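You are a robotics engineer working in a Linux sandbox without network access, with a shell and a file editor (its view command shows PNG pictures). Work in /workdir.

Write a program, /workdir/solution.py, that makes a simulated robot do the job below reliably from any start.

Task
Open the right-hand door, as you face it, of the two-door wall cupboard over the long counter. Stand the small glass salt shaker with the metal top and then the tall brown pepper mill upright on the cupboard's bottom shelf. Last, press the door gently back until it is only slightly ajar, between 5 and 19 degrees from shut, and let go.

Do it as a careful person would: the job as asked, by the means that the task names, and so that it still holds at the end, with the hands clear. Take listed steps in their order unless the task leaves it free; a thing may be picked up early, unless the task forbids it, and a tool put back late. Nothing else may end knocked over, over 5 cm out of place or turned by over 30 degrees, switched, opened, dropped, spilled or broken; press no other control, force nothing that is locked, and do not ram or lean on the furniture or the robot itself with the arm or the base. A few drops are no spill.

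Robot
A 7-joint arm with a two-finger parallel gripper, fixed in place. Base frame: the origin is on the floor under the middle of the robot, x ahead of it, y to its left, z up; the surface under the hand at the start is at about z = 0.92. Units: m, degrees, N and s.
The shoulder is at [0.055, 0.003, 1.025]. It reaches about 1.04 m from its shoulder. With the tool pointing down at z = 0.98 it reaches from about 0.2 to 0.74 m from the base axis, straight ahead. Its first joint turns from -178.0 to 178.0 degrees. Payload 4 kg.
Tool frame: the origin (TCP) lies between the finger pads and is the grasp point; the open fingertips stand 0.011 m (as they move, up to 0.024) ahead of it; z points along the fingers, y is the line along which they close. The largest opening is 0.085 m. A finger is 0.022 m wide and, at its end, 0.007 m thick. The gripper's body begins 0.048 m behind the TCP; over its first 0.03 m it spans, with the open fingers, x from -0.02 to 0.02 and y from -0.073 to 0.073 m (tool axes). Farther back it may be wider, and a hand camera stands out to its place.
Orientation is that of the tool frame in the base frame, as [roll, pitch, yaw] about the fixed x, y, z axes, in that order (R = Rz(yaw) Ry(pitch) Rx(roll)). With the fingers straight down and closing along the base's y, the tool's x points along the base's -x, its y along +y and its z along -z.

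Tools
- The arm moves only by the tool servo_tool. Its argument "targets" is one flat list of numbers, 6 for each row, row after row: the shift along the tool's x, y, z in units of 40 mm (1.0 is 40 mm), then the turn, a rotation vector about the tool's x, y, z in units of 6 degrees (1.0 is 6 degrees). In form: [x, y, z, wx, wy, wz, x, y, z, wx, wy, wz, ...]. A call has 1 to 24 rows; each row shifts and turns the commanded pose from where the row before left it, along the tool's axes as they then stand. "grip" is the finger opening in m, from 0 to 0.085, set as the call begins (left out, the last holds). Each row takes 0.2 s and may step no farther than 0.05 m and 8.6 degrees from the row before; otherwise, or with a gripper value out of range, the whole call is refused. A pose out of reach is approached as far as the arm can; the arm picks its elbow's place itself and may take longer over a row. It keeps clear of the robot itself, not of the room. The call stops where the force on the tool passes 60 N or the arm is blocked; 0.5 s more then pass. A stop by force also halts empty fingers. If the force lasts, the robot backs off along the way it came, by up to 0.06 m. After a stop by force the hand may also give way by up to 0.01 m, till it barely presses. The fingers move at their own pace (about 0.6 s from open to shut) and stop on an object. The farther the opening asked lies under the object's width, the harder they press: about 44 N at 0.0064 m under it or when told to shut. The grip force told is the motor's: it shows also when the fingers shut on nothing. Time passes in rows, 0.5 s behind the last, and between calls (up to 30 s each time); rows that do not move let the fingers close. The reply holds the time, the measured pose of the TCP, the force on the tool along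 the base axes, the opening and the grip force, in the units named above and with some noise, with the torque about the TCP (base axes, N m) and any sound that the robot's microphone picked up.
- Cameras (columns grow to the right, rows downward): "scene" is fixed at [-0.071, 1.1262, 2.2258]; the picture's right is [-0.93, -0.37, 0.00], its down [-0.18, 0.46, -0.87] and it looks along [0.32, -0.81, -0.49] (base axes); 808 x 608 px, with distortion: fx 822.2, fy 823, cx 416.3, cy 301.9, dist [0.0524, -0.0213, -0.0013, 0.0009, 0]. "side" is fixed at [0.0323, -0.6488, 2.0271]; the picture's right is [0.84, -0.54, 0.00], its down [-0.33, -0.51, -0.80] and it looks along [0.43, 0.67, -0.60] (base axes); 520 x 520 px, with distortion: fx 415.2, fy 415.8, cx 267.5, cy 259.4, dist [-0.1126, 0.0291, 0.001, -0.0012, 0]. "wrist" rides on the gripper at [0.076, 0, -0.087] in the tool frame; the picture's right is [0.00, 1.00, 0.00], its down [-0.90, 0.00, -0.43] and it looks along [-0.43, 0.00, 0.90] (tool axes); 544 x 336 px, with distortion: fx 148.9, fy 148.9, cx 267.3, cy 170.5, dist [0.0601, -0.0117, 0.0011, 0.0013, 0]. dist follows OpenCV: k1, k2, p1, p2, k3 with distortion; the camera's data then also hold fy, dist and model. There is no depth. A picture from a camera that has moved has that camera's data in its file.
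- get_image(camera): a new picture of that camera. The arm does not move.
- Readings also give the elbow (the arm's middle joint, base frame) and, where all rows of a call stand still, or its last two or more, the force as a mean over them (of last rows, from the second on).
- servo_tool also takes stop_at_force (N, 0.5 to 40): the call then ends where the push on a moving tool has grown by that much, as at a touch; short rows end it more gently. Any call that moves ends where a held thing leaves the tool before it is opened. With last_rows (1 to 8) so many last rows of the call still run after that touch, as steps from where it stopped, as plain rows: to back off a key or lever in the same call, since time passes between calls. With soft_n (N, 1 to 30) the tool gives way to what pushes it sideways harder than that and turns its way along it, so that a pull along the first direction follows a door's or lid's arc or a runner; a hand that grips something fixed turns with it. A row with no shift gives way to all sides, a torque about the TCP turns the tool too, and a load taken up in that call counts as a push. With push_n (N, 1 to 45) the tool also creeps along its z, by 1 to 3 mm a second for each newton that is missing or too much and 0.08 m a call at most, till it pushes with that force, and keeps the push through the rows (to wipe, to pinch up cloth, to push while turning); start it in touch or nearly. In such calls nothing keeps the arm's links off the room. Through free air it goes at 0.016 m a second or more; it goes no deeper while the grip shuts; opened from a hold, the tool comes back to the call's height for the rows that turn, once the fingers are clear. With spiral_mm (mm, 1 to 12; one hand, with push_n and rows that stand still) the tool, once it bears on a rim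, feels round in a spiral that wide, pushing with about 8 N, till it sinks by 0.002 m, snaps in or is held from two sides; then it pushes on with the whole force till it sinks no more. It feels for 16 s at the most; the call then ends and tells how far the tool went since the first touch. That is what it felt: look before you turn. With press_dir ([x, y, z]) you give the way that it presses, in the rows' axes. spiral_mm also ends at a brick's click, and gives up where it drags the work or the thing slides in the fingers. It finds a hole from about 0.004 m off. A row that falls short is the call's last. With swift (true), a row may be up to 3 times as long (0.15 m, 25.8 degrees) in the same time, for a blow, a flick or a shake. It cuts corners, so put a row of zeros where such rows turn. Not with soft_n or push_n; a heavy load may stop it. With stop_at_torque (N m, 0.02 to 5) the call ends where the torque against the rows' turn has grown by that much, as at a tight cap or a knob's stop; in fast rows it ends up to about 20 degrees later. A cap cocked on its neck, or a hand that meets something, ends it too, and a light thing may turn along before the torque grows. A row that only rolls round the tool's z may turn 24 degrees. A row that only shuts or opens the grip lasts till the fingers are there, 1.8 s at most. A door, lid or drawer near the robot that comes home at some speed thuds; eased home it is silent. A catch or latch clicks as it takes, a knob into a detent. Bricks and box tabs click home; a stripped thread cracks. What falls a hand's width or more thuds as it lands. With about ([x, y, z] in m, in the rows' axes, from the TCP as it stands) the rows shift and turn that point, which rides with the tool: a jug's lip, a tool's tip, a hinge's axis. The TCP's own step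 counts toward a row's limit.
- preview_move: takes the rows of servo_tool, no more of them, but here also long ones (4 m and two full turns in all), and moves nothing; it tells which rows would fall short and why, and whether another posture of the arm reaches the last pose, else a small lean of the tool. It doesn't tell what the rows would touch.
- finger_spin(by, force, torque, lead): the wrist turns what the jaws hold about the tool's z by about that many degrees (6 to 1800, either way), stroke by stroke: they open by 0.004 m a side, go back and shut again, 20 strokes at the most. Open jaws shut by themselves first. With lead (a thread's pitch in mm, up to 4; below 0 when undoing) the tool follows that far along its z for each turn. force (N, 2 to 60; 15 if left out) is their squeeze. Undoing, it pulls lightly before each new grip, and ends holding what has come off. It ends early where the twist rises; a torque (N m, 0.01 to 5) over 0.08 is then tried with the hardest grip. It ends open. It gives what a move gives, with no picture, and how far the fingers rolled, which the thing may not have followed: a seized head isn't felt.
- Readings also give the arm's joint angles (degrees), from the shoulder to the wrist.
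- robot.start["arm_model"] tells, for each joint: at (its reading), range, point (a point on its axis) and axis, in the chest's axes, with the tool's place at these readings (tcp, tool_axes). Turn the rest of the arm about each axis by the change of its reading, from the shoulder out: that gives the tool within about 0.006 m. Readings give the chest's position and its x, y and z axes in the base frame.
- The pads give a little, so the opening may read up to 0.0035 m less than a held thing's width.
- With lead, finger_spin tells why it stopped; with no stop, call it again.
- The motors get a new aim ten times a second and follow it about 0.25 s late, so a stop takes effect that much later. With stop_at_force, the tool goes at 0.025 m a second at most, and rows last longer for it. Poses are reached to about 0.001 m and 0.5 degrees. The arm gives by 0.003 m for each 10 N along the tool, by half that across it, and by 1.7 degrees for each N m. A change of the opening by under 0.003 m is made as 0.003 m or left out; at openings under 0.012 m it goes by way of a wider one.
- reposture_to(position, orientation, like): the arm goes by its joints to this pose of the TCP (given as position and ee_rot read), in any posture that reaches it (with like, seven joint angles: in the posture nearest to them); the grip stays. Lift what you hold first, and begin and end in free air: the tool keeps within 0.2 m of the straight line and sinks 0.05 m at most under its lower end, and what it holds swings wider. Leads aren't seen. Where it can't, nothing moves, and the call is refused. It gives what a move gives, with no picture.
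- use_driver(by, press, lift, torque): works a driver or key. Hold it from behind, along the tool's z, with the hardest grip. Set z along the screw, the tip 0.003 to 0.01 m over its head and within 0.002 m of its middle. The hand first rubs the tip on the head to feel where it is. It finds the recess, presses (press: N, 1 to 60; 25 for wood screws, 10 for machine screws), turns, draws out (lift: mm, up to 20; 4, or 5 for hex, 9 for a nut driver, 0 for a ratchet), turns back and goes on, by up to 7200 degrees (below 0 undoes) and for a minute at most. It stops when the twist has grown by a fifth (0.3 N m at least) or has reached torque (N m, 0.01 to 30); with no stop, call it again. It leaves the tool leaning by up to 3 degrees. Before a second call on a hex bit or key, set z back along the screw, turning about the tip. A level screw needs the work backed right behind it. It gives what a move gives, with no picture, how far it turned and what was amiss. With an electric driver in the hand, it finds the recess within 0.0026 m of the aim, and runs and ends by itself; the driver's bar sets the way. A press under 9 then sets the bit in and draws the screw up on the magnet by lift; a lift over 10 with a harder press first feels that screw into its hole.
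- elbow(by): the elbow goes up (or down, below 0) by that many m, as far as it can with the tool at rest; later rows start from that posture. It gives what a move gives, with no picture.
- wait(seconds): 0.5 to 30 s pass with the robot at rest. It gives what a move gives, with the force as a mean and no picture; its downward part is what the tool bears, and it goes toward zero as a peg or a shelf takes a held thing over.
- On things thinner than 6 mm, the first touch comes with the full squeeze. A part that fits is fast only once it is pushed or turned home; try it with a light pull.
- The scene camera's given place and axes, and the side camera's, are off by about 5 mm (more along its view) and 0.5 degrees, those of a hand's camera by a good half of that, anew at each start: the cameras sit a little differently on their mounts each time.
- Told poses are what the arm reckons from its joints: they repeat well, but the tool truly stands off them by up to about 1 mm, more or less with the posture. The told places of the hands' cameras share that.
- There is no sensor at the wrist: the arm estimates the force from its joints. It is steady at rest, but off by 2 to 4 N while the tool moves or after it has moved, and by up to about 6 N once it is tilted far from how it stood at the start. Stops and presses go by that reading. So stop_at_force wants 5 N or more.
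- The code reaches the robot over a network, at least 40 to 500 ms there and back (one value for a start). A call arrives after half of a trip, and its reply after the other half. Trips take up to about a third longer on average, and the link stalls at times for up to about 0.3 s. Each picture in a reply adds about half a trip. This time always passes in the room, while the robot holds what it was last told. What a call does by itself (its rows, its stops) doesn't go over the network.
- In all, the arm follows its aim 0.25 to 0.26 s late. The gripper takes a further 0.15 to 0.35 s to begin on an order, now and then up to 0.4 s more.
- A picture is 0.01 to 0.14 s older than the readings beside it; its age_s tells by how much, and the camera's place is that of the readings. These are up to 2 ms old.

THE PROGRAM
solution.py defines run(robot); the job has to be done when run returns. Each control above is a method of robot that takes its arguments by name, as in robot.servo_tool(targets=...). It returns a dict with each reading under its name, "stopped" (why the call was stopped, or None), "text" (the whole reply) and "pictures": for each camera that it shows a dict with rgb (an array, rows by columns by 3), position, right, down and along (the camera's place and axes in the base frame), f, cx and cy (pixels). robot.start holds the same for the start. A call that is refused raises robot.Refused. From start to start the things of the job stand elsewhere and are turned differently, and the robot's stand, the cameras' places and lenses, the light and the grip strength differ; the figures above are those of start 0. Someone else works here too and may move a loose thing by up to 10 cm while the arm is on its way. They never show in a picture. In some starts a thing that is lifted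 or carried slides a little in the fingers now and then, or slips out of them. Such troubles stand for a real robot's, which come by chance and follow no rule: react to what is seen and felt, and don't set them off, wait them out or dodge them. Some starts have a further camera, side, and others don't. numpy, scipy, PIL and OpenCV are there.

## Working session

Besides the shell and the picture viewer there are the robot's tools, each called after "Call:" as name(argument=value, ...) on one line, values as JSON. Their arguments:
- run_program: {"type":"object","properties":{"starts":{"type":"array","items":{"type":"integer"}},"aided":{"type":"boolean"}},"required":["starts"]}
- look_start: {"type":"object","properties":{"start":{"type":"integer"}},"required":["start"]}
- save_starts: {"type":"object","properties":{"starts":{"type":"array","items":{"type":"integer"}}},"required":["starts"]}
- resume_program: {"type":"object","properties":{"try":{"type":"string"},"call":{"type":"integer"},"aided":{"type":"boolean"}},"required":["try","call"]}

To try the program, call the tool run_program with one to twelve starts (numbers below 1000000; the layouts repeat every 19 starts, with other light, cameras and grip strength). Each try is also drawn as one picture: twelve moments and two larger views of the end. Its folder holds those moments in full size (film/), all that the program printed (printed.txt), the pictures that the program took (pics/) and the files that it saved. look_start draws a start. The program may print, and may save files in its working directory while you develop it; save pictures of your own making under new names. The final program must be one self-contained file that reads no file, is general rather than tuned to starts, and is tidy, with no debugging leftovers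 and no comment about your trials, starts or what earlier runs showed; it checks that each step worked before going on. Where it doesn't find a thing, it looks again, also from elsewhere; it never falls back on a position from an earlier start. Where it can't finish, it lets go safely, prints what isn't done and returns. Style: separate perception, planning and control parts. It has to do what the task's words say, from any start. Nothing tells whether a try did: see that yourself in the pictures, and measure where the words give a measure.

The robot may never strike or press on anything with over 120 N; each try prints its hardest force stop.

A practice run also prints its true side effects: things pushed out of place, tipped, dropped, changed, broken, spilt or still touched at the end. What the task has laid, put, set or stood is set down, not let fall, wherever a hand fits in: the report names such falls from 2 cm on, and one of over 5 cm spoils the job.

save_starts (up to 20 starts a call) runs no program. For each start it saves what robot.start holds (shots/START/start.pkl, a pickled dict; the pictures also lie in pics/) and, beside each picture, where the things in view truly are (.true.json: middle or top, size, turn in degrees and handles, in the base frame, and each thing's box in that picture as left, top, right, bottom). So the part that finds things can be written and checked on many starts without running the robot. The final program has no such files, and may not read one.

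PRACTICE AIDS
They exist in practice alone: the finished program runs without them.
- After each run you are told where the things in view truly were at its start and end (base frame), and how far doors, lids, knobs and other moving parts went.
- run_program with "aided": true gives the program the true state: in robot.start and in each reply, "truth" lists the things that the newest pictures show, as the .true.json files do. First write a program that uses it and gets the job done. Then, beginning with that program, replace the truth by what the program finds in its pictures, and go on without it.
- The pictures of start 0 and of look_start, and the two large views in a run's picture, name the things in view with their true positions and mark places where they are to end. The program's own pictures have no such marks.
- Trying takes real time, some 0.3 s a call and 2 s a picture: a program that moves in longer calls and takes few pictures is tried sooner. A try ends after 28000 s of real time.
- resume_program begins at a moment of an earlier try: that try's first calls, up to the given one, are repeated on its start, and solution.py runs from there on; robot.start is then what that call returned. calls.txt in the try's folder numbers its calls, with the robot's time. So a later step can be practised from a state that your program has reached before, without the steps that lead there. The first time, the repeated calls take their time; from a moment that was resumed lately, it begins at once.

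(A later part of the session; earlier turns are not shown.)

```bash
cd /workdir && cat src/a_shapes.py src/d_control.py
```

```text
"""Put the salt shaker and the pepper mill away in the wall cupboard and leave its door ajar.

The file has five parts: the shapes of things, perception, planning, control and the job itself.
Lengths are in metres and angles in radians. A pose is [x, y, z, yaw, dip] in the base frame: the
hand with its camera on top and its fingers closing level, heading along yaw and pointing dip below
the horizontal. The kitchen frame has its origin on the floor under the right door's hinge, x into
the cupboard and y along the shut doors; where it lies is found from the pictures.
"""
from contextlib import suppress
from dataclasses import dataclass, field, replace
from itertools import product

import cv2
import numpy as np
from scipy.spatial.transform import Rotation

DEG = np.pi / 180
UP = np.array([0.0, 0.0, 1.0])


class Trouble(Exception):
    """A step could not be done."""


class Slipped(Trouble):
    """The held item has left the fingers."""


# ======================================================================================
# Shapes
# ======================================================================================

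COUNTER_Z = 0.92
COUNTER_FRONT = -0.438
COUNTER_ENDS = (-0.65, 0.87)
CLUTTER_FRONT = -0.14           # behind this line the counter holds the cooking things
SHELF_Z = 1.478
DOOR_WIDTH, DOOR_THICKNESS = 0.397, 0.018
DOOR_BOTTOM, DOOR_TOP = 1.46, 2.178
CUPBOARD_WIDTH = 0.797
HANDLE_XY = (-0.038, 0.362)     # axis of the upright bar, on the shut door
HANDLE_ENDS = (1.49, 1.65)
HANDLE_RADIUS = 0.006

FULL_GAP = 0.085


@dataclass(frozen=True)
class Item:
    """A round thing to put away."""
    name: str
    height: float
    radius: float
    grip_height: float
    grip_width: float
    dips: tuple                 # dips of the hand that suit it, the best first
    hover: float                # height over the shelf at which it is carried in
    lane: tuple                 # the stretch of the shelf, along y, on which it may stand


SALT = Item("salt shaker", 0.088, 0.021, 0.052, 0.040, (14 * DEG, 8 * DEG, 3 * DEG, 22 * DEG), 0.026, (0.215, 0.32))
PEPPER = Item("pepper mill", 0.180, 0.028, 0.085, 0.050, (2 * DEG, -3 * DEG, 8 * DEG), 0.018, (0.09, 0.32))


def turned(points, angle):
    """Points turned about the z axis."""
    x, y, z = np.moveaxis(np.asarray(points, float), -1, 0)
    c, s = np.cos(angle), np.sin(angle)
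    return np.stack(np.broadcast_arrays(c * x - s * y, s * x + c * y, z), -1)


def nearest_turn(angle, near):
    """The angle, give or take whole turns, that lies nearest to another."""
    return near + (angle - near + np.pi) % (2 * np.pi) - np.pi


def vectors(*parts):
    """Numbers and arrays joined along a new last axis."""
    return np.stack(np.broadcast_arrays(*parts), -1).astype(float)


@dataclass(frozen=True)
class Kitchen:
    """Where the kitchen frame lies in the base frame."""
    x: float
    y: float
    yaw: float

    def to_base(self, points):
        return turned(points, self.yaw) + [self.x, self.y, 0.0]

    def from_base(self, points):
        return turned(np.asarray(points, float) - [self.x, self.y, 0.0], -self.yaw)

    def pose(self, points, yaw, dip):
        """The hand pose at a kitchen point, with a heading in the kitchen frame."""
        return vectors(*np.moveaxis(self.to_base(points), -1, 0), yaw + self.yaw, dip)


def pose_axes(poses):
    """The tool's x, y and z axes as the columns of a matrix."""
    yaw, dip = poses[..., 3], poses[..., 4]
    ahead = vectors(np.cos(yaw) * np.cos(dip), np.sin(yaw) * np.cos(dip), -np.sin(dip))
    across = vectors(np.sin(yaw), -np.cos(yaw), 0.0)
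    return np.stack([np.cross(across, ahead), across, ahead], -1)


def shifted(poses, back=0.0, up=0.0):
    """Poses drawn back level along their heading, and raised."""
    yaw = poses[..., 3]
    return poses + vectors(-back * np.cos(yaw), -back * np.sin(yaw), up, 0.0, 0.0)


def drawn_back(poses, distance):
    """Poses drawn back along the fingers."""
    return shifted(poses, distance * np.cos(poses[..., 4]), distance * np.sin(poses[..., 4]))


@dataclass(frozen=True)
class Hand:
    """The fingers' opening and what they hold."""
    gap: float = FULL_GAP
    item: Item = None
    dip: float = 0.0            # dip at which the item stands upright
    drop: float = 0.0           # how far its foot lies below the TCP


@dataclass(frozen=True)
class Spot:
    """Where an item is: the middle of its foot, and the direction from there to its top."""
    foot: np.ndarray
    axis: np.ndarray = field(default_factory=lambda: UP)

    @property
    def upright(self):
        return self.axis[2] > 0.9

    @property
    def heading(self):
        """Where its top points when it lies."""
        return np.arctan2(self.axis[1], self.axis[0])

    def point(self, height):
        return self.foot + height * self.axis

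    def near(self, other, distance):
        return np.linalg.norm(self.foot - other.foot) < distance and self.axis @ other.axis > 0.9


@dataclass(frozen=True)
class Room:
    """What is known of the surroundings."""
    kitchen: Kitchen
    door: float = 0.0
    spots: dict = field(default_factory=dict)   # Item -> Spot, in the base frame
    clutter: float = CLUTTER_FRONT              # the hand keeps in front of this line, or high above the counter
    brush: float = 0.0                          # by how much it may cut the margin round the cooking things

    @property
    def crowded(self):
        """Whether the items are near enough to be in each other's way."""
        middles = [spot.point(item.height / 2) for item, spot in self.spots.items()]
        return len(middles) == 2 and np.linalg.norm(middles[0] - middles[1]) < 0.2

    def with_item(self, item, spot):
        return replace(self, spots={**self.spots, item: spot})

    def without(self, item):
        return replace(self, spots={other: spot for other, spot in self.spots.items() if other != item})


class Arm:
    """Kinematics of the arm, for many postures at once."""

    def __init__(self, start):
        model = start["arm_model"]
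        chest, origin = np.array(start["chest axes"]), np.array(start["chest position"])
        self.rest = np.radians(model["at"])
        self.limits = np.radians(model["range"])
        self.points = np.array(model["point"]) @ chest + origin
        self.axes = np.array(model["axis"]) @ chest
        self.axes /= np.linalg.norm(self.axes, axis=1, keepdims=True)
        self.tcp = np.array(model["tcp"]) @ chest + origin
        self.tool = Rotation.from_matrix((np.array(model["tool_axes"]) @ chest).T).as_matrix()
        self.skew = np.cross(np.eye(3), self.axes[:, None])

    def forward(self, q):
        """The TCP, the tool's axes, and a point on and the direction of each joint's axis."""
        turn = np.broadcast_to(np.eye(3), q.shape[:-1] + (3, 3))
        shift = np.zeros(q.shape[:-1] + (3,))
        points, axes = [], []
        for j, skew in enumerate(self.skew):
            points.append(turn @ self.points[j] + shift)
            axes.append(turn @ self.axes[j])
            angle = (q[..., j] - self.rest[j])[..., None, None]
            turn = turn @ (np.eye(3) + np.sin(angle) * skew + (1 - np.cos(angle)) * (skew @ skew))
            shift = points[j] - turn @ self.points[j]
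        return turn @ self.tcp + shift, turn @ self.tool, np.stack(points, -2), np.stack(axes, -2)

    @staticmethod
    def _rates(links):
        """How fast each joint shifts and turns the tool."""
        tcp, _, points, axes = links
        return np.concatenate([np.cross(axes, tcp[:, None] - points), axes], -1)

    def solve(self, q, poses, steps):
        """Reach the poses with the least joint motion, as the servo does.

        Returns the postures, their links, the error left, and how far they are from singular ones.
        """
        wanted = pose_axes(poses)
        for step in range(steps + 1):
            links = self.forward(q)
            rest = wanted @ links[1].swapaxes(1, 2)
            twist = (rest - rest.swapaxes(1, 2))[:, (2, 0, 1), (1, 2, 0)]
            twist /= np.sqrt(np.maximum(1.0 + np.trace(rest, axis1=1, axis2=2), 1e-6))[:, None]
            error, rates = np.hstack([poses[:, :3] - links[0], twist]), self._rates(links)
            gram = rates.swapaxes(1, 2) @ rates + 1e-5 * np.eye(6)
            if step < steps:
                change = (rates @ np.linalg.solve(gram, error[..., None]))[..., 0]
                change /= np.maximum(1.0, np.abs(change).max(1, keepdims=True) / 0.6)
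                q = np.clip(q + change, *self.limits.T)
        return q, links, np.linalg.norm(error, axis=1), np.sqrt(np.linalg.eigvalsh(gram)[:, 0])

    def swivel(self, q):
        """The elbow's height, the joint motion that raises it with the tool at rest, and how fast."""
        links = self.forward(q)
        points, axes = links[2:]
        direction = np.linalg.qr(self._rates(links), mode="complete")[0][..., 6]
        rate = (np.cross(axes[:, :3], points[:, 3:4] - points[:, :3])[..., 2] * direction[:, :3]).sum(1)
        return points[:, 3, 2], direction * np.sign(rate)[:, None], np.abs(rate)

    def slack(self, q):
        """The smallest distance of a joint from the end of its range."""
        return np.minimum(q - self.limits[:, 0], self.limits[:, 1] - q).min(-1)


class Body:
    """The arm, the hand and its load as a set of balls."""

    ARM_RADII = (0.058, 0.056, 0.058, 0.06, 0.06, 0.058, 0.052, 0.05, 0.05, 0.048, 0.048)
    FINGERS = slice(11, 17)

    def __init__(self, hand):
        half = hand.gap / 2
        advance = np.sqrt(0.0575 ** 2 - (half - 0.0055) ** 2) - 0.044
        finger = [(half + 0.002, advance + 0.002, 0.011), (half + 0.004, advance - 0.018, 0.012),
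                  (half + 0.017, advance - 0.040, 0.015), (0.04 + 0.4 * half, -0.058, 0.016),
                  (0.056, -0.08, 0.016)]
        balls = [(0.0, side * y, z, r) for y, z, r in finger for side in (1, -1)]
        balls += [(0.0, 0.0, -0.08, 0.035), (0.0, 0.0, -0.12, 0.039), (0.0, 0.0, -0.165, 0.039),
                  (0.0, 0.0, -0.21, 0.04), (0.0, 0.0, -0.255, 0.05), (-0.035, 0.0, -0.1, 0.023),
                  (0.076, 0.0, -0.095, 0.026), (0.055, 0.025, -0.148, 0.027), (0.055, -0.025, -0.148, 0.027)]
        if hand.item:
            up, r = np.array([np.cos(hand.dip), 0.0, -np.sin(hand.dip)]), hand.item.radius
            balls += [(*(h - hand.drop) * up, r) for h in np.linspace(r, hand.item.height - r, 5)]
        self.on_tool = np.array(balls)[:, :3]
        self.radii = np.r_[self.ARM_RADII, np.array(balls)[:, 3]]

    def centres(self, links):
        tcp, tool, points, axes = links
        shoulder, elbow, wrist = points[:, 1:2], points[:, 3:4], points[:, 5:6]
        both = np.array([[1.0], [-1.0]])
        return np.concatenate([
            shoulder + np.array([[0.3], [0.55], [0.8]]) * (elbow - shoulder),
            elbow + 0.025 * both * axes[:, 3:4],
            elbow + np.array([[0.22], [0.42], [0.62], [0.8]]) * (wrist - elbow),
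            wrist + 0.022 * both * axes[:, 5:6],
            tcp[:, None] + self.on_tool @ tool.swapaxes(1, 2)], 1)


# ======================================================================================
# Control
# ======================================================================================

class Driver:
    """Moves the arm, keeps its latest readings, and notices when a held item is lost."""

    MOST_ROWS, ROW_SHIFT, ROW_TURN = 24, 0.04, 6 * DEG      # the servo's limit and units
    BRISK, STEADY, SLOW, FEELING = 0.03, 0.018, 0.008, 0.001    # strides: the shift in one row
    TURN_PER_STRIDE = 200 * DEG
    GIVE = 0.00015              # how far the arm yields to each newton across the tool

    def __init__(self, robot):
        self.robot, self.reading = robot, robot.start
        self.loaded = False
        self.pose = np.zeros(5)
        self.anchor()

    @property
    def frame(self):
        """The TCP and the tool's axes as they read."""
        turn = Rotation.from_euler("xyz", self.reading["ee_rot"], degrees=True)
        return np.array(self.reading["position"]), turn.as_matrix()

    @property
    def posture(self):
        return np.radians(self.reading["joint angles"])

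    @property
    def gap(self):
        return self.reading["finger_gap"]

    @property
    def force(self):
        return np.array(self.reading["force"])

    def anchor(self):
        """Take the pose as it reads for the one commanded."""
        self.aim = tcp, tool = self.frame
        yaw = nearest_turn(np.arctan2(tool[0, 1], -tool[1, 1]), self.pose[3])
        self.pose = np.r_[tcp, yaw, np.arctan2(-tool[2, 2], tool[2, 0])]

    def _note(self, reading):
        self.reading = reading
        if reading["stopped"]:
            self.anchor()
        if self.loaded and (self.gap < 0.02 or "left the tool" in (reading["stopped"] or "")):
            self.loaded = False
            raise Slipped("the item slipped out of the fingers")

    def rest(self, seconds=0.5):
        self._note(self.robot.wait(seconds=seconds))

    def grip(self, gap):
        self.loaded = False
        self._note(self.robot.servo_tool(targets=[0.0] * 24, grip=float(gap)))

    def raise_elbow(self, by):
        self._note(self.robot.elbow(by=float(by)))
        self.anchor()

    def glide(self, poses, stride, **options):
        """Run the tool straight from pose to pose. Tells whether it got to the last one."""
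        steps, turn = [self.pose], max(stride * self.TURN_PER_STRIDE, 2 * DEG)
        for pose in np.atleast_2d(poses):
            span = pose - steps[-1]
            count = int(max(np.linalg.norm(span[:3]) / stride, np.linalg.norm(span[3:]) / turn)) + 1
            steps += list(steps_between(steps[-1], pose, count))
        for k in range(1, len(steps), self.MOST_ROWS):
            rows = np.concatenate([self._row(pose) for pose in steps[k:k + self.MOST_ROWS]])
            self._note(self.robot.servo_tool(targets=rows.tolist(), **options))
            if self.reading["stopped"] or np.linalg.norm(self.frame[0] - self.aim[0]) > 0.015:
                self.anchor()
                return False
        return True

    def _row(self, pose):
        """The servo's row that takes the commanded pose on to the given one."""
        tcp, tool = self.aim
        self.pose, self.aim = pose, (pose[:3], pose_axes(pose))
        turn = Rotation.from_matrix(tool.T @ self.aim[1]).as_rotvec()
        return np.r_[(pose[:3] - tcp) @ tool / self.ROW_SHIFT, turn / self.ROW_TURN]

    def follow(self, poses, stride, **options):
        """Glide along a path that begins near by, whatever whole turns its yaw is counted with."""
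        poses = np.atleast_2d(poses)
        self.pose = np.r_[self.pose[:3], nearest_turn(self.pose[3], poses[0, 3]), self.pose[4]]
        return self.glide(poses, stride, **options)

    def lower_till_borne(self, pose, leeway):
        """Lower the load towards a pose, and by the leeway beyond, till something bears it. Tells whether it does."""
        for _ in range(6):
            self.rest()
            height = self.frame[0][2]
            if self.follow(shifted(pose, up=-leeway), self.FEELING, stop_at_force=6):
                return False
            # A stop well above the pose counts only if the tool gets no farther when tried again.
            reached = self.frame[0][2]
            if reached < pose[2] + 0.003 or reached > height - 0.004:
                return True
        return False

    def swing(self, poses, hinge, least_gap):
        """Take a gripped handle along its arc, yielding where it pulls towards the hinge or away from it."""
        free, offset = self.force, np.zeros(5)
        for piece in np.array_split(poses, 5):
            if not self.follow(piece + offset, self.STEADY) or self.gap < least_gap:
                return False
            outward = unit((self.pose[:3] - hinge) * [1.0, 1.0, 0.0])
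            push = (self.force - free) @ outward
            offset[:3] += self.GIVE * (push - np.clip(push, -3, 3)) * outward
        return True
```

```bash
cd /workdir && sed -n 1,360p src/c_planning.py
```

```text
# ======================================================================================
# Planning
# ======================================================================================

def box_distance(points, low, high):
    x, y, z = (np.maximum(np.maximum(low[k] - points[..., k], points[..., k] - high[k]), 0)
               for k in range(3))
    return np.sqrt(x * x + y * y + z * z)


def rod_distance(points, start, end):
    along, offset = np.subtract(end, start), points - start
    share = np.clip((offset * along).sum(-1) / (along * along).sum(-1), 0, 1)
    return np.linalg.norm(offset - share[..., None] * along, axis=-1)


def cone_distance(points, middle, heights, radii):
    up = points[..., 2] - COUNTER_Z
    aside = np.linalg.norm(points[..., :2] - middle, axis=-1) - np.interp(up, heights, radii)
    return np.hypot(np.maximum(aside, 0), np.maximum(up - heights[-1], 0))


def item_distance(points, item, spot):
    offset = points - spot.foot
    along = offset @ spot.axis
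    aside = np.sqrt(np.maximum((offset * offset).sum(-1) - along * along, 0))
    return np.hypot(np.maximum(aside - item.radius, 0), np.maximum(np.maximum(-along, along - item.height), 0))


class Clearance:
    """Distances of the arm, the hand and its load, all taken as balls, from their surroundings."""

    FURNITURE = (                                                       # boxes, kitchen frame
        ((COUNTER_FRONT, -0.70, 0.0), (0.4, 0.9, COUNTER_Z)),           # counter
        ((0.14, -0.90, 0.0), (0.4, 0.9, 1.22)),                         # bottles at the wall
        ((-0.50, 0.86, 0.0), (0.4, 2.0, 1.15)),                         # cooker and pans
        ((-0.20, 0.85, 1.55), (0.4, 2.0, 2.5)),                         # cooker hood
        ((0.26, -2.0, 0.0), (0.4, 2.0, 2.5)),                           # wall and its rail
        ((-2.0, -2.0, 0.0), (0.4, -0.80, 2.5)),                         # end wall
        ((DOOR_THICKNESS, 0.0, DOOR_BOTTOM), (0.4, 0.4, SHELF_Z)),      # bottom shelf
        ((0.0, 0.0, DOOR_BOTTOM), (0.4, 0.028, 2.5)),                   # side and hinges
        ((0.03, 0.0, 1.694), (0.4, 0.4, 2.5)),                          # upper shelves
        ((0.0, 0.4, DOOR_BOTTOM), (0.4, CUPBOARD_WIDTH, 2.5)),          # left half
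        ((-0.045, 0.428, 1.485), (0.0, 0.442, 1.655)))                  # left handle
    ROUND_WARE = (                                                      # cooking things next to the free strip
        ((-0.028, 0.098), (0.0, 0.04, 0.115), (0.06, 0.098, 0.12)),     # bowl
        ((-0.068, -0.348), (0.0, 0.145), (0.045, 0.068)),               # jug
        ((-0.068, -0.152), (0.018,), (0.09,)))                          # trivet
    FLAT_WARE = (
        ((-0.13, 0.232, 0.0), (0.045, 0.455, 0.939)),                   # scale
        ((-0.1, -0.455, 0.0), (-0.07, -0.4, 1.06)))                     # the jug's handle
    LOOSE = ((COUNTER_FRONT + 0.01, -0.9, 0.0), (0.4, 0.9, COUNTER_Z + PEPPER.height))
    DOOR = (((0.0, 0.0, DOOR_BOTTOM), (DOOR_THICKNESS, DOOR_WIDTH, DOOR_TOP)),
            ((-0.045, 0.355, 1.485), (0.0, 0.369, 1.655)))
    STAND = (((-0.05, 0.16, 0.7), (-0.05, 0.16, 1.5), 0.032),           # rods, base frame: mast
             ((-0.025, 0.125, 1.55), (-0.025, 0.195, 1.55), 0.072))    # head on the mast

    def __init__(self, room, hand, aloft=False):
        """Aloft, the space that loose things may take up on the counter is shunned as well.

        It is out of bounds while an item's place is unknown, and else counts as a little tight.
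        """
        self.room = room
        self.boxes = self.FURNITURE + (((room.clutter, -0.9, 0.0), (0.4, 0.9, 1.075)),)
        all_known = len(room.spots) + bool(hand.item) == 2
        self.loose_gap = np.inf if not aloft else 0.033 if all_known else -np.inf
        self.body = Body(hand)
        self.radii = self.body.radii

    def __call__(self, links, door=None):
        """The clearance of each ball. With door angles given, the fingers may touch the door."""
        balls, shoulder, elbow = self.body.centres(links), links[2][:, 1:2], links[2][:, 3:4]
        local = self.room.kitchen.from_base(balls)
        gaps = [box_distance(local, *box) for box in self.boxes]
        gaps += [item_distance(balls, item, spot) for item, spot in self.room.spots.items()]
        if self.room.clutter > CLUTTER_FRONT:
            gaps += [cone_distance(local, *cone) + self.room.brush for cone in self.ROUND_WARE]
            gaps += [box_distance(local, *box) + self.room.brush for box in self.FLAT_WARE]
        on_door = turned(local, -self.room.door if door is None else -door[:, None])
        to_door = np.minimum(*(box_distance(on_door, *box) for box in self.DOOR))
        if door is not None:
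            to_door[:, Body.FINGERS] = np.inf
        to_self = np.minimum(rod_distance(balls, shoulder, elbow),
                             rod_distance(balls, shoulder, shoulder - [0.0, 0.0, 0.4])) - 0.06
        to_self[:, :8] = np.inf
        for start, end, radius in self.STAND:
            to_self = np.minimum(to_self, rod_distance(balls, start, end) - radius)
        gaps += [to_door, np.maximum(box_distance(local, *self.LOOSE), self.loose_gap + self.radii)]
        # The arm also watches out for the robot itself, so half the margin will do there.
        return np.minimum(np.minimum.reduce(gaps) - self.radii, 2 * (to_self - self.radii))


@dataclass
class Option:
    """One way to do a manoeuvre."""
    cost: float
    choice: np.ndarray
    first: np.ndarray           # the posture at its beginning


class Manoeuvre:
    """A family of tool paths for the servo, one for each choice of values within bounds."""
    bounds = ()

    def path(self, choice):
        """The poses, with the steps along the last axis but one."""
        raise NotImplementedError

    def doors(self, choice):
        """The door's angle at each step, where the hand works the door."""
        return None

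    def dislike(self, choice):
        """The cost of a choice as such."""
        return 0.0

    def stages(self, room):
        """The room and the hand at each step."""
        raise NotImplementedError


def steps_between(first, last, count):
    """count evenly spaced poses after first, up to last."""
    share = np.arange(1, count + 1)[:, None] / count
    return first[..., None, :] + share * (last - first)[..., None, :]


class View(Manoeuvre):
    """Aim the hand's camera at a point of the kitchen frame.

    Chosen are the hand's heading and dip, and its distance from the point.
    """

    def __init__(self, room, point, headings, dips, distances):
        self.kitchen, self.point = room.kitchen, np.asarray(point, float)
        self.bounds = (headings, dips, distances)

    def path(self, choice):
        heading, dip, distance = choice[..., :1], choice[..., 1:2], choice[..., 2:3]
        return drawn_back(self.kitchen.pose(self.point, heading, dip), distance)

    def dislike(self, choice):
        low, high = np.array(self.bounds).T
        return (((2 * choice - low - high) / (high - low)) ** 2).sum(-1)

    def stages(self, room):
        return [(room, Hand())]


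class Pull(Manoeuvre):
    """Take the handle, swing the door, and draw back. The hand swivels on the round bar.

    Chosen are the door's final angle, the hand's heading against the door at first and at last,
    and its dip.
    """
    GAP, RELEASE_GAP, HEIGHT, RETREAT = 0.05, 0.032, 1.55, 0.09
    PAD_MIDDLE = 0.003          # how far ahead of the TCP the bar is held
    APPROACH, ARC = 4, 20

    def __init__(self, room, final_angles):
        self.kitchen, self.door = room.kitchen, room.door
        self.bounds = (final_angles, (-25 * DEG, 20 * DEG), (-68 * DEG, 20 * DEG), (-40 * DEG, 0.0))

    def doors(self, choice):
        share = np.r_[np.zeros(self.APPROACH), np.linspace(0, 1, self.ARC + 1), np.ones(3)]
        return self.door + share * (choice[..., :1] - self.door)

    def path(self, choice):
        door = self.doors(choice)
        share = (door - self.door) / (choice[..., :1] - self.door)
        heading = door + choice[..., 1:2] + share * (choice[..., 2:3] - choice[..., 1:2])
        poses = self.kitchen.pose(turned([*HANDLE_XY, self.HEIGHT], door), heading, choice[..., 3:4])
        back = np.r_[np.linspace(0.13, 0, self.APPROACH + 1), np.zeros(self.ARC), np.linspace(0, self.RETREAT, 4)[1:]]
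        return shifted(poses, back + self.PAD_MIDDLE)

    def dislike(self, choice):
        final, first, last, dip = choice.T
        return (3.0 * (self.bounds[0][1] - final) + 12.0 * np.maximum(88 * DEG - final, 0) + 3.0 * first ** 2
                + 0.5 * (dip + 15 * DEG) ** 2 + 8.0 * np.maximum(-last - 45 * DEG, 0) ** 2)

    def stages(self, room):
        return ([(room, Hand(self.GAP))] * (self.APPROACH + 1) + [(room, Hand(0.012))] * (self.ARC - 1)
                + [(room, Hand(self.RELEASE_GAP))] * 4)


class Press(Manoeuvre):
    """Press the door towards shut with the closed fingertips on its bottom rail, and draw back.

    Chosen are the distance from the hinge, the hand's heading against the door at first and at
    last, and its dip.
    """
    HEIGHT, STAND_OFF = 1.495, 0.07
    APPROACH, ARC = 2, 20
    bounds = ((0.22, 0.29), (-60 * DEG, 30 * DEG), (-35 * DEG, 35 * DEG), (-60 * DEG, -5 * DEG))

    def __init__(self, room, final):
        self.kitchen, self.door, self.final = room.kitchen, room.door, final

    def doors(self, choice):
        angles = np.r_[[self.door] * self.APPROACH, np.linspace(self.door, self.final, self.ARC + 1),
                       [self.final] * 2]
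        return np.broadcast_to(angles, choice.shape[:-1] + angles.shape)

    def path(self, choice):
        door, dip = self.doors(choice), choice[..., 3:4]
        share = (door - self.door) / (self.final - self.door)
        slant = choice[..., 1:2] + share * (choice[..., 2:3] - choice[..., 1:2])
        tip = ((0.024 * np.cos(dip) + 0.011 * np.abs(np.sin(dip))) * np.cos(slant)
               + 0.007 * np.abs(np.sin(slant)))
        off = self.STAND_OFF * np.r_[1.0, 0.5, np.zeros(self.ARC + 1), 0.6, 1.2]
        on_door = vectors(-tip - off, choice[..., :1], self.HEIGHT + 0.02 * np.sin(dip))
        return self.kitchen.pose(turned(on_door, door), door + slant, dip)

    def dislike(self, choice):
        radius, first, last, dip = choice.T
        return 5.0 * (0.29 - radius) + 1.0 * first ** 2 + 3.0 * last ** 2 + (dip + 25 * DEG) ** 2

    def stages(self, room):
        return [(room, Hand(0.0))] * (self.APPROACH + self.ARC + 3)


class Grasp(Manoeuvre):
    """Come down to an item from a look from above, grip it, and go on with it. style picks one of several kinds."""
    NEAR, GRIP = 4, 6
    HIGH_Z = 1.16
    LOWEST = 0.027              # height of the TCP that keeps the fingertips off the counter

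    def __init__(self, room, item, style):
        self.kitchen, self.item, self.spot, self.style = room.kitchen, item, room.spots[item], style

    def anew(self, room):
        """The same, for where the item is in another state of the room."""
        return type(self)(room, self.item, self.style)

    def inward(self, point):
        """How far the middle of the free strip lies from a point, along the kitchen's x."""
        return (COUNTER_FRONT + CLUTTER_FRONT) / 2 - 0.01 - self.kitchen.from_base(point)[0]

    def there_and_on(self, grip, distance, look, lower, inwards, rises):
        """The way down to the grip, from a distance with a dip to look at; and on by the given shifts."""
        share = np.array([1.0, 0.72, 0.45, 0.2, 0.03, 0.0, 0.0])
        approach = drawn_back(grip, np.array([0.085, 0.085, 0.085, 0.08, 0.06, 0.03, 0.0]) + share * (distance - 0.085))
        approach[..., 2] += share * (self.HIGH_Z - lower - approach[..., :1, 2])
        approach[..., 4] += share * (look - grip[..., 4])
        shifts = turned(vectors(inwards, 0.0, rises), self.kitchen.yaw)
        return np.concatenate([approach, grip + vectors(*np.moveaxis(shifts, -1, 0), 0.0, 0.0)], -2)

    def stages(self, room):
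        room = replace(room, clutter=max(room.clutter, self.kitchen.from_base(self.point)[0] + self.free_behind))
        return ([(room, Hand(self.gap))] * (self.NEAR + 1) + [(room.without(self.item), Hand(self.gap))] * 2
                + [(room.without(self.item), self.hand)] * 5)


class Pick(Grasp):
    """Grip an item so that it is upright when the hand is at a given dip, and lift it.

    Chosen are the heading; how far the item is brought towards the middle of the free strip on its way up;
    the distance and the dip for the look from above; and how much lower than usual a steep hand stays,
    to pass under the door.
    """
    LIFT = 0.21
    STEEP_DIPS = (35 * DEG, 55 * DEG, 80 * DEG)
    RISING_DIPS = (-12 * DEG, -22 * DEG)    # these lend the arm more reach for an item that lies
    STEEP_REACH = 0.036         # how far down from an item's top a steep hand can grip it
    MISFIT = (-0.009, 0.004)    # by how much the fingers' gap on the item may differ from its width

    def __init__(self, room, item, dip):
        super().__init__(room, item, dip)
        spot, drop = self.spot, item.height - self.STEEP_REACH if dip in self.STEEP_DIPS else item.grip_height
        self.hand = Hand(item.grip_width, item, dip, drop)
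        self.point, self.dip = spot.point(drop), dip + np.arccos(spot.axis[2])
        self.point[2] = max(self.point[2], COUNTER_Z + self.LOWEST)
        self.gap = FULL_GAP if spot.upright else min(item.grip_width + 0.03, FULL_GAP)
        self.free_behind = 0.055 if self.dip < 30 * DEG else 0.16   # so far the counter is taken to be free
        self.bounds = ((-np.pi, np.pi) if spot.upright else (spot.heading,) * 2, sorted((0.0, self.inward(self.point))),
                       (0.09, 0.16), 0.7 * self.dip + np.array([10, 45]) * DEG, (0.0, 0.0 if self.dip < 30 * DEG else 0.1))

    def path(self, choice):
        heading, inward, distance, look, lower = (choice[..., k:k + 1] for k in range(5))
        return self.there_and_on(vectors(*self.point, heading, self.dip), distance, look, lower,
                                 inward * [0.0, 0.3, 0.7, 1.0, 1.0], (self.LIFT - lower) * [0.1, 0.3, 0.5, 0.75, 1.0])

    def dislike(self, choice):
        _, inward, distance, look, lower = choice.T
        return (12.0 * np.abs(self.inward(self.point) - inward) + 60.0 * (distance - 0.13) ** 2
                + 3.0 * (look - np.mean(self.bounds[3])) ** 2 + 8.0 * lower)


class Drag(Grasp):
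    """Grip an item that lies against the cooking things from whichever end is free, slide it out, and let go.

    Chosen are where along it the fingers grip; the hand's slew against it, its dip and its height; and
    how far it is slid.
    """
    BRUSHES = (0.008, 0.025)    # the kinds: by how much the margin round the cooking things is cut
    OUT = Grasp.GRIP + 3
    MISFIT = (-0.018, 0.016)

    def __init__(self, room, item, brush):
        super().__init__(room, item, brush)
        self.hand, self.gap = Hand(item.grip_width), item.grip_width + 0.022
        self.point, self.free_behind = self.spot.point(item.height / 2), 0.16
        self.bounds = ((0.012, item.height - 0.022), (-20 * DEG, 20 * DEG), (35 * DEG, 85 * DEG), (self.LOWEST, 0.044),
                       sorted(self.inward(self.point) * np.array([0.5, 1.0])))

    def path(self, choice):
        along, slew, dip, height, inward = (choice[..., k:k + 1] for k in range(5))
        x, y, _ = np.moveaxis(self.spot.point(along[..., None]), -1, 0)
        heading = self.spot.heading + slew + np.pi * (along > self.item.height / 2)
        return self.there_and_on(vectors(x, y, COUNTER_Z + height, heading, dip), 0.1, 0.5 * dip + 40 * DEG, 0.0,
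                                 inward * [0.3, 0.65, 1.0, 1.0, 1.0], [0.0, 0.0, 0.0, 0.1, 0.19])

    def dislike(self, choice):
        _, slew, _, height, inward = choice.T
        return 15.0 * slew ** 2 + 200.0 * (height - self.LOWEST) + 12.0 * np.abs(self.inward(self.point) - inward)

    def stages(self, room):
        return super().stages(replace(room, brush=self.style))


class Place(Manoeuvre):
    """Carry the held item in over the shelf, set it down and draw back.

    Chosen are its place in the kitchen frame, the heading, and a slight lean that lends the arm more reach.
    """
    OVER, DOWN = 5, 6
    SURFACE = SHELF_Z

    def __init__(self, room, hand):
        self.kitchen, self.hand = room.kitchen, hand
        self.gap = hand.item.grip_width + 0.02
        self.bounds = ((0.04 + hand.item.radius, 0.12), hand.item.lane, (-40 * DEG, 40 * DEG), (0.0, 6 * DEG))

    def spot(self, choice):
        return Spot(self.kitchen.to_base([choice[0], choice[1], self.SURFACE]))

    def down(self, choice):
        x, y, heading, lean = (choice[..., k:k + 1] for k in range(4))
        height = self.SURFACE + self.hand.drop + lean * self.hand.item.radius
        return shifted(self.kitchen.pose(vectors(x, y, height), heading, self.hand.dip - lean), lean * self.hand.drop)

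    def path(self, choice):
        back = np.r_[np.linspace(1, 0, self.OVER + 1), 0.0, 0.25, 0.5, 0.75, 1.0]
        up = np.array([1.0, 1.0, 1.0, 1.0, 0.75, 0.5, 0.0, 0.1, 0.3, 0.6, 0.9])
        return shifted(self.down(choice), back * (choice[..., :1] + 0.07) / np.cos(choice[..., 2:3]),
                       up * self.hand.item.hover)

    def dislike(self, choice):
        x, y, heading, lean = choice.T
        leave_room = 10.0 * (self.bounds[1][1] - y) if self.hand.item is SALT else 0.0
        from_below = 4.0 * max(-3 * DEG - self.hand.dip, 0)
        return 30.0 * np.maximum(0.10 - x, 0) + 0.5 * heading ** 2 + 25.0 * lean + leave_room + from_below

    def stages(self, room):
        return [(room, self.hand)] * (self.OVER + 1) + [(room, Hand(self.gap))] * 5


class SetDown(Place):
    """Stand the held item on the free part of the counter, and draw back and up."""
```

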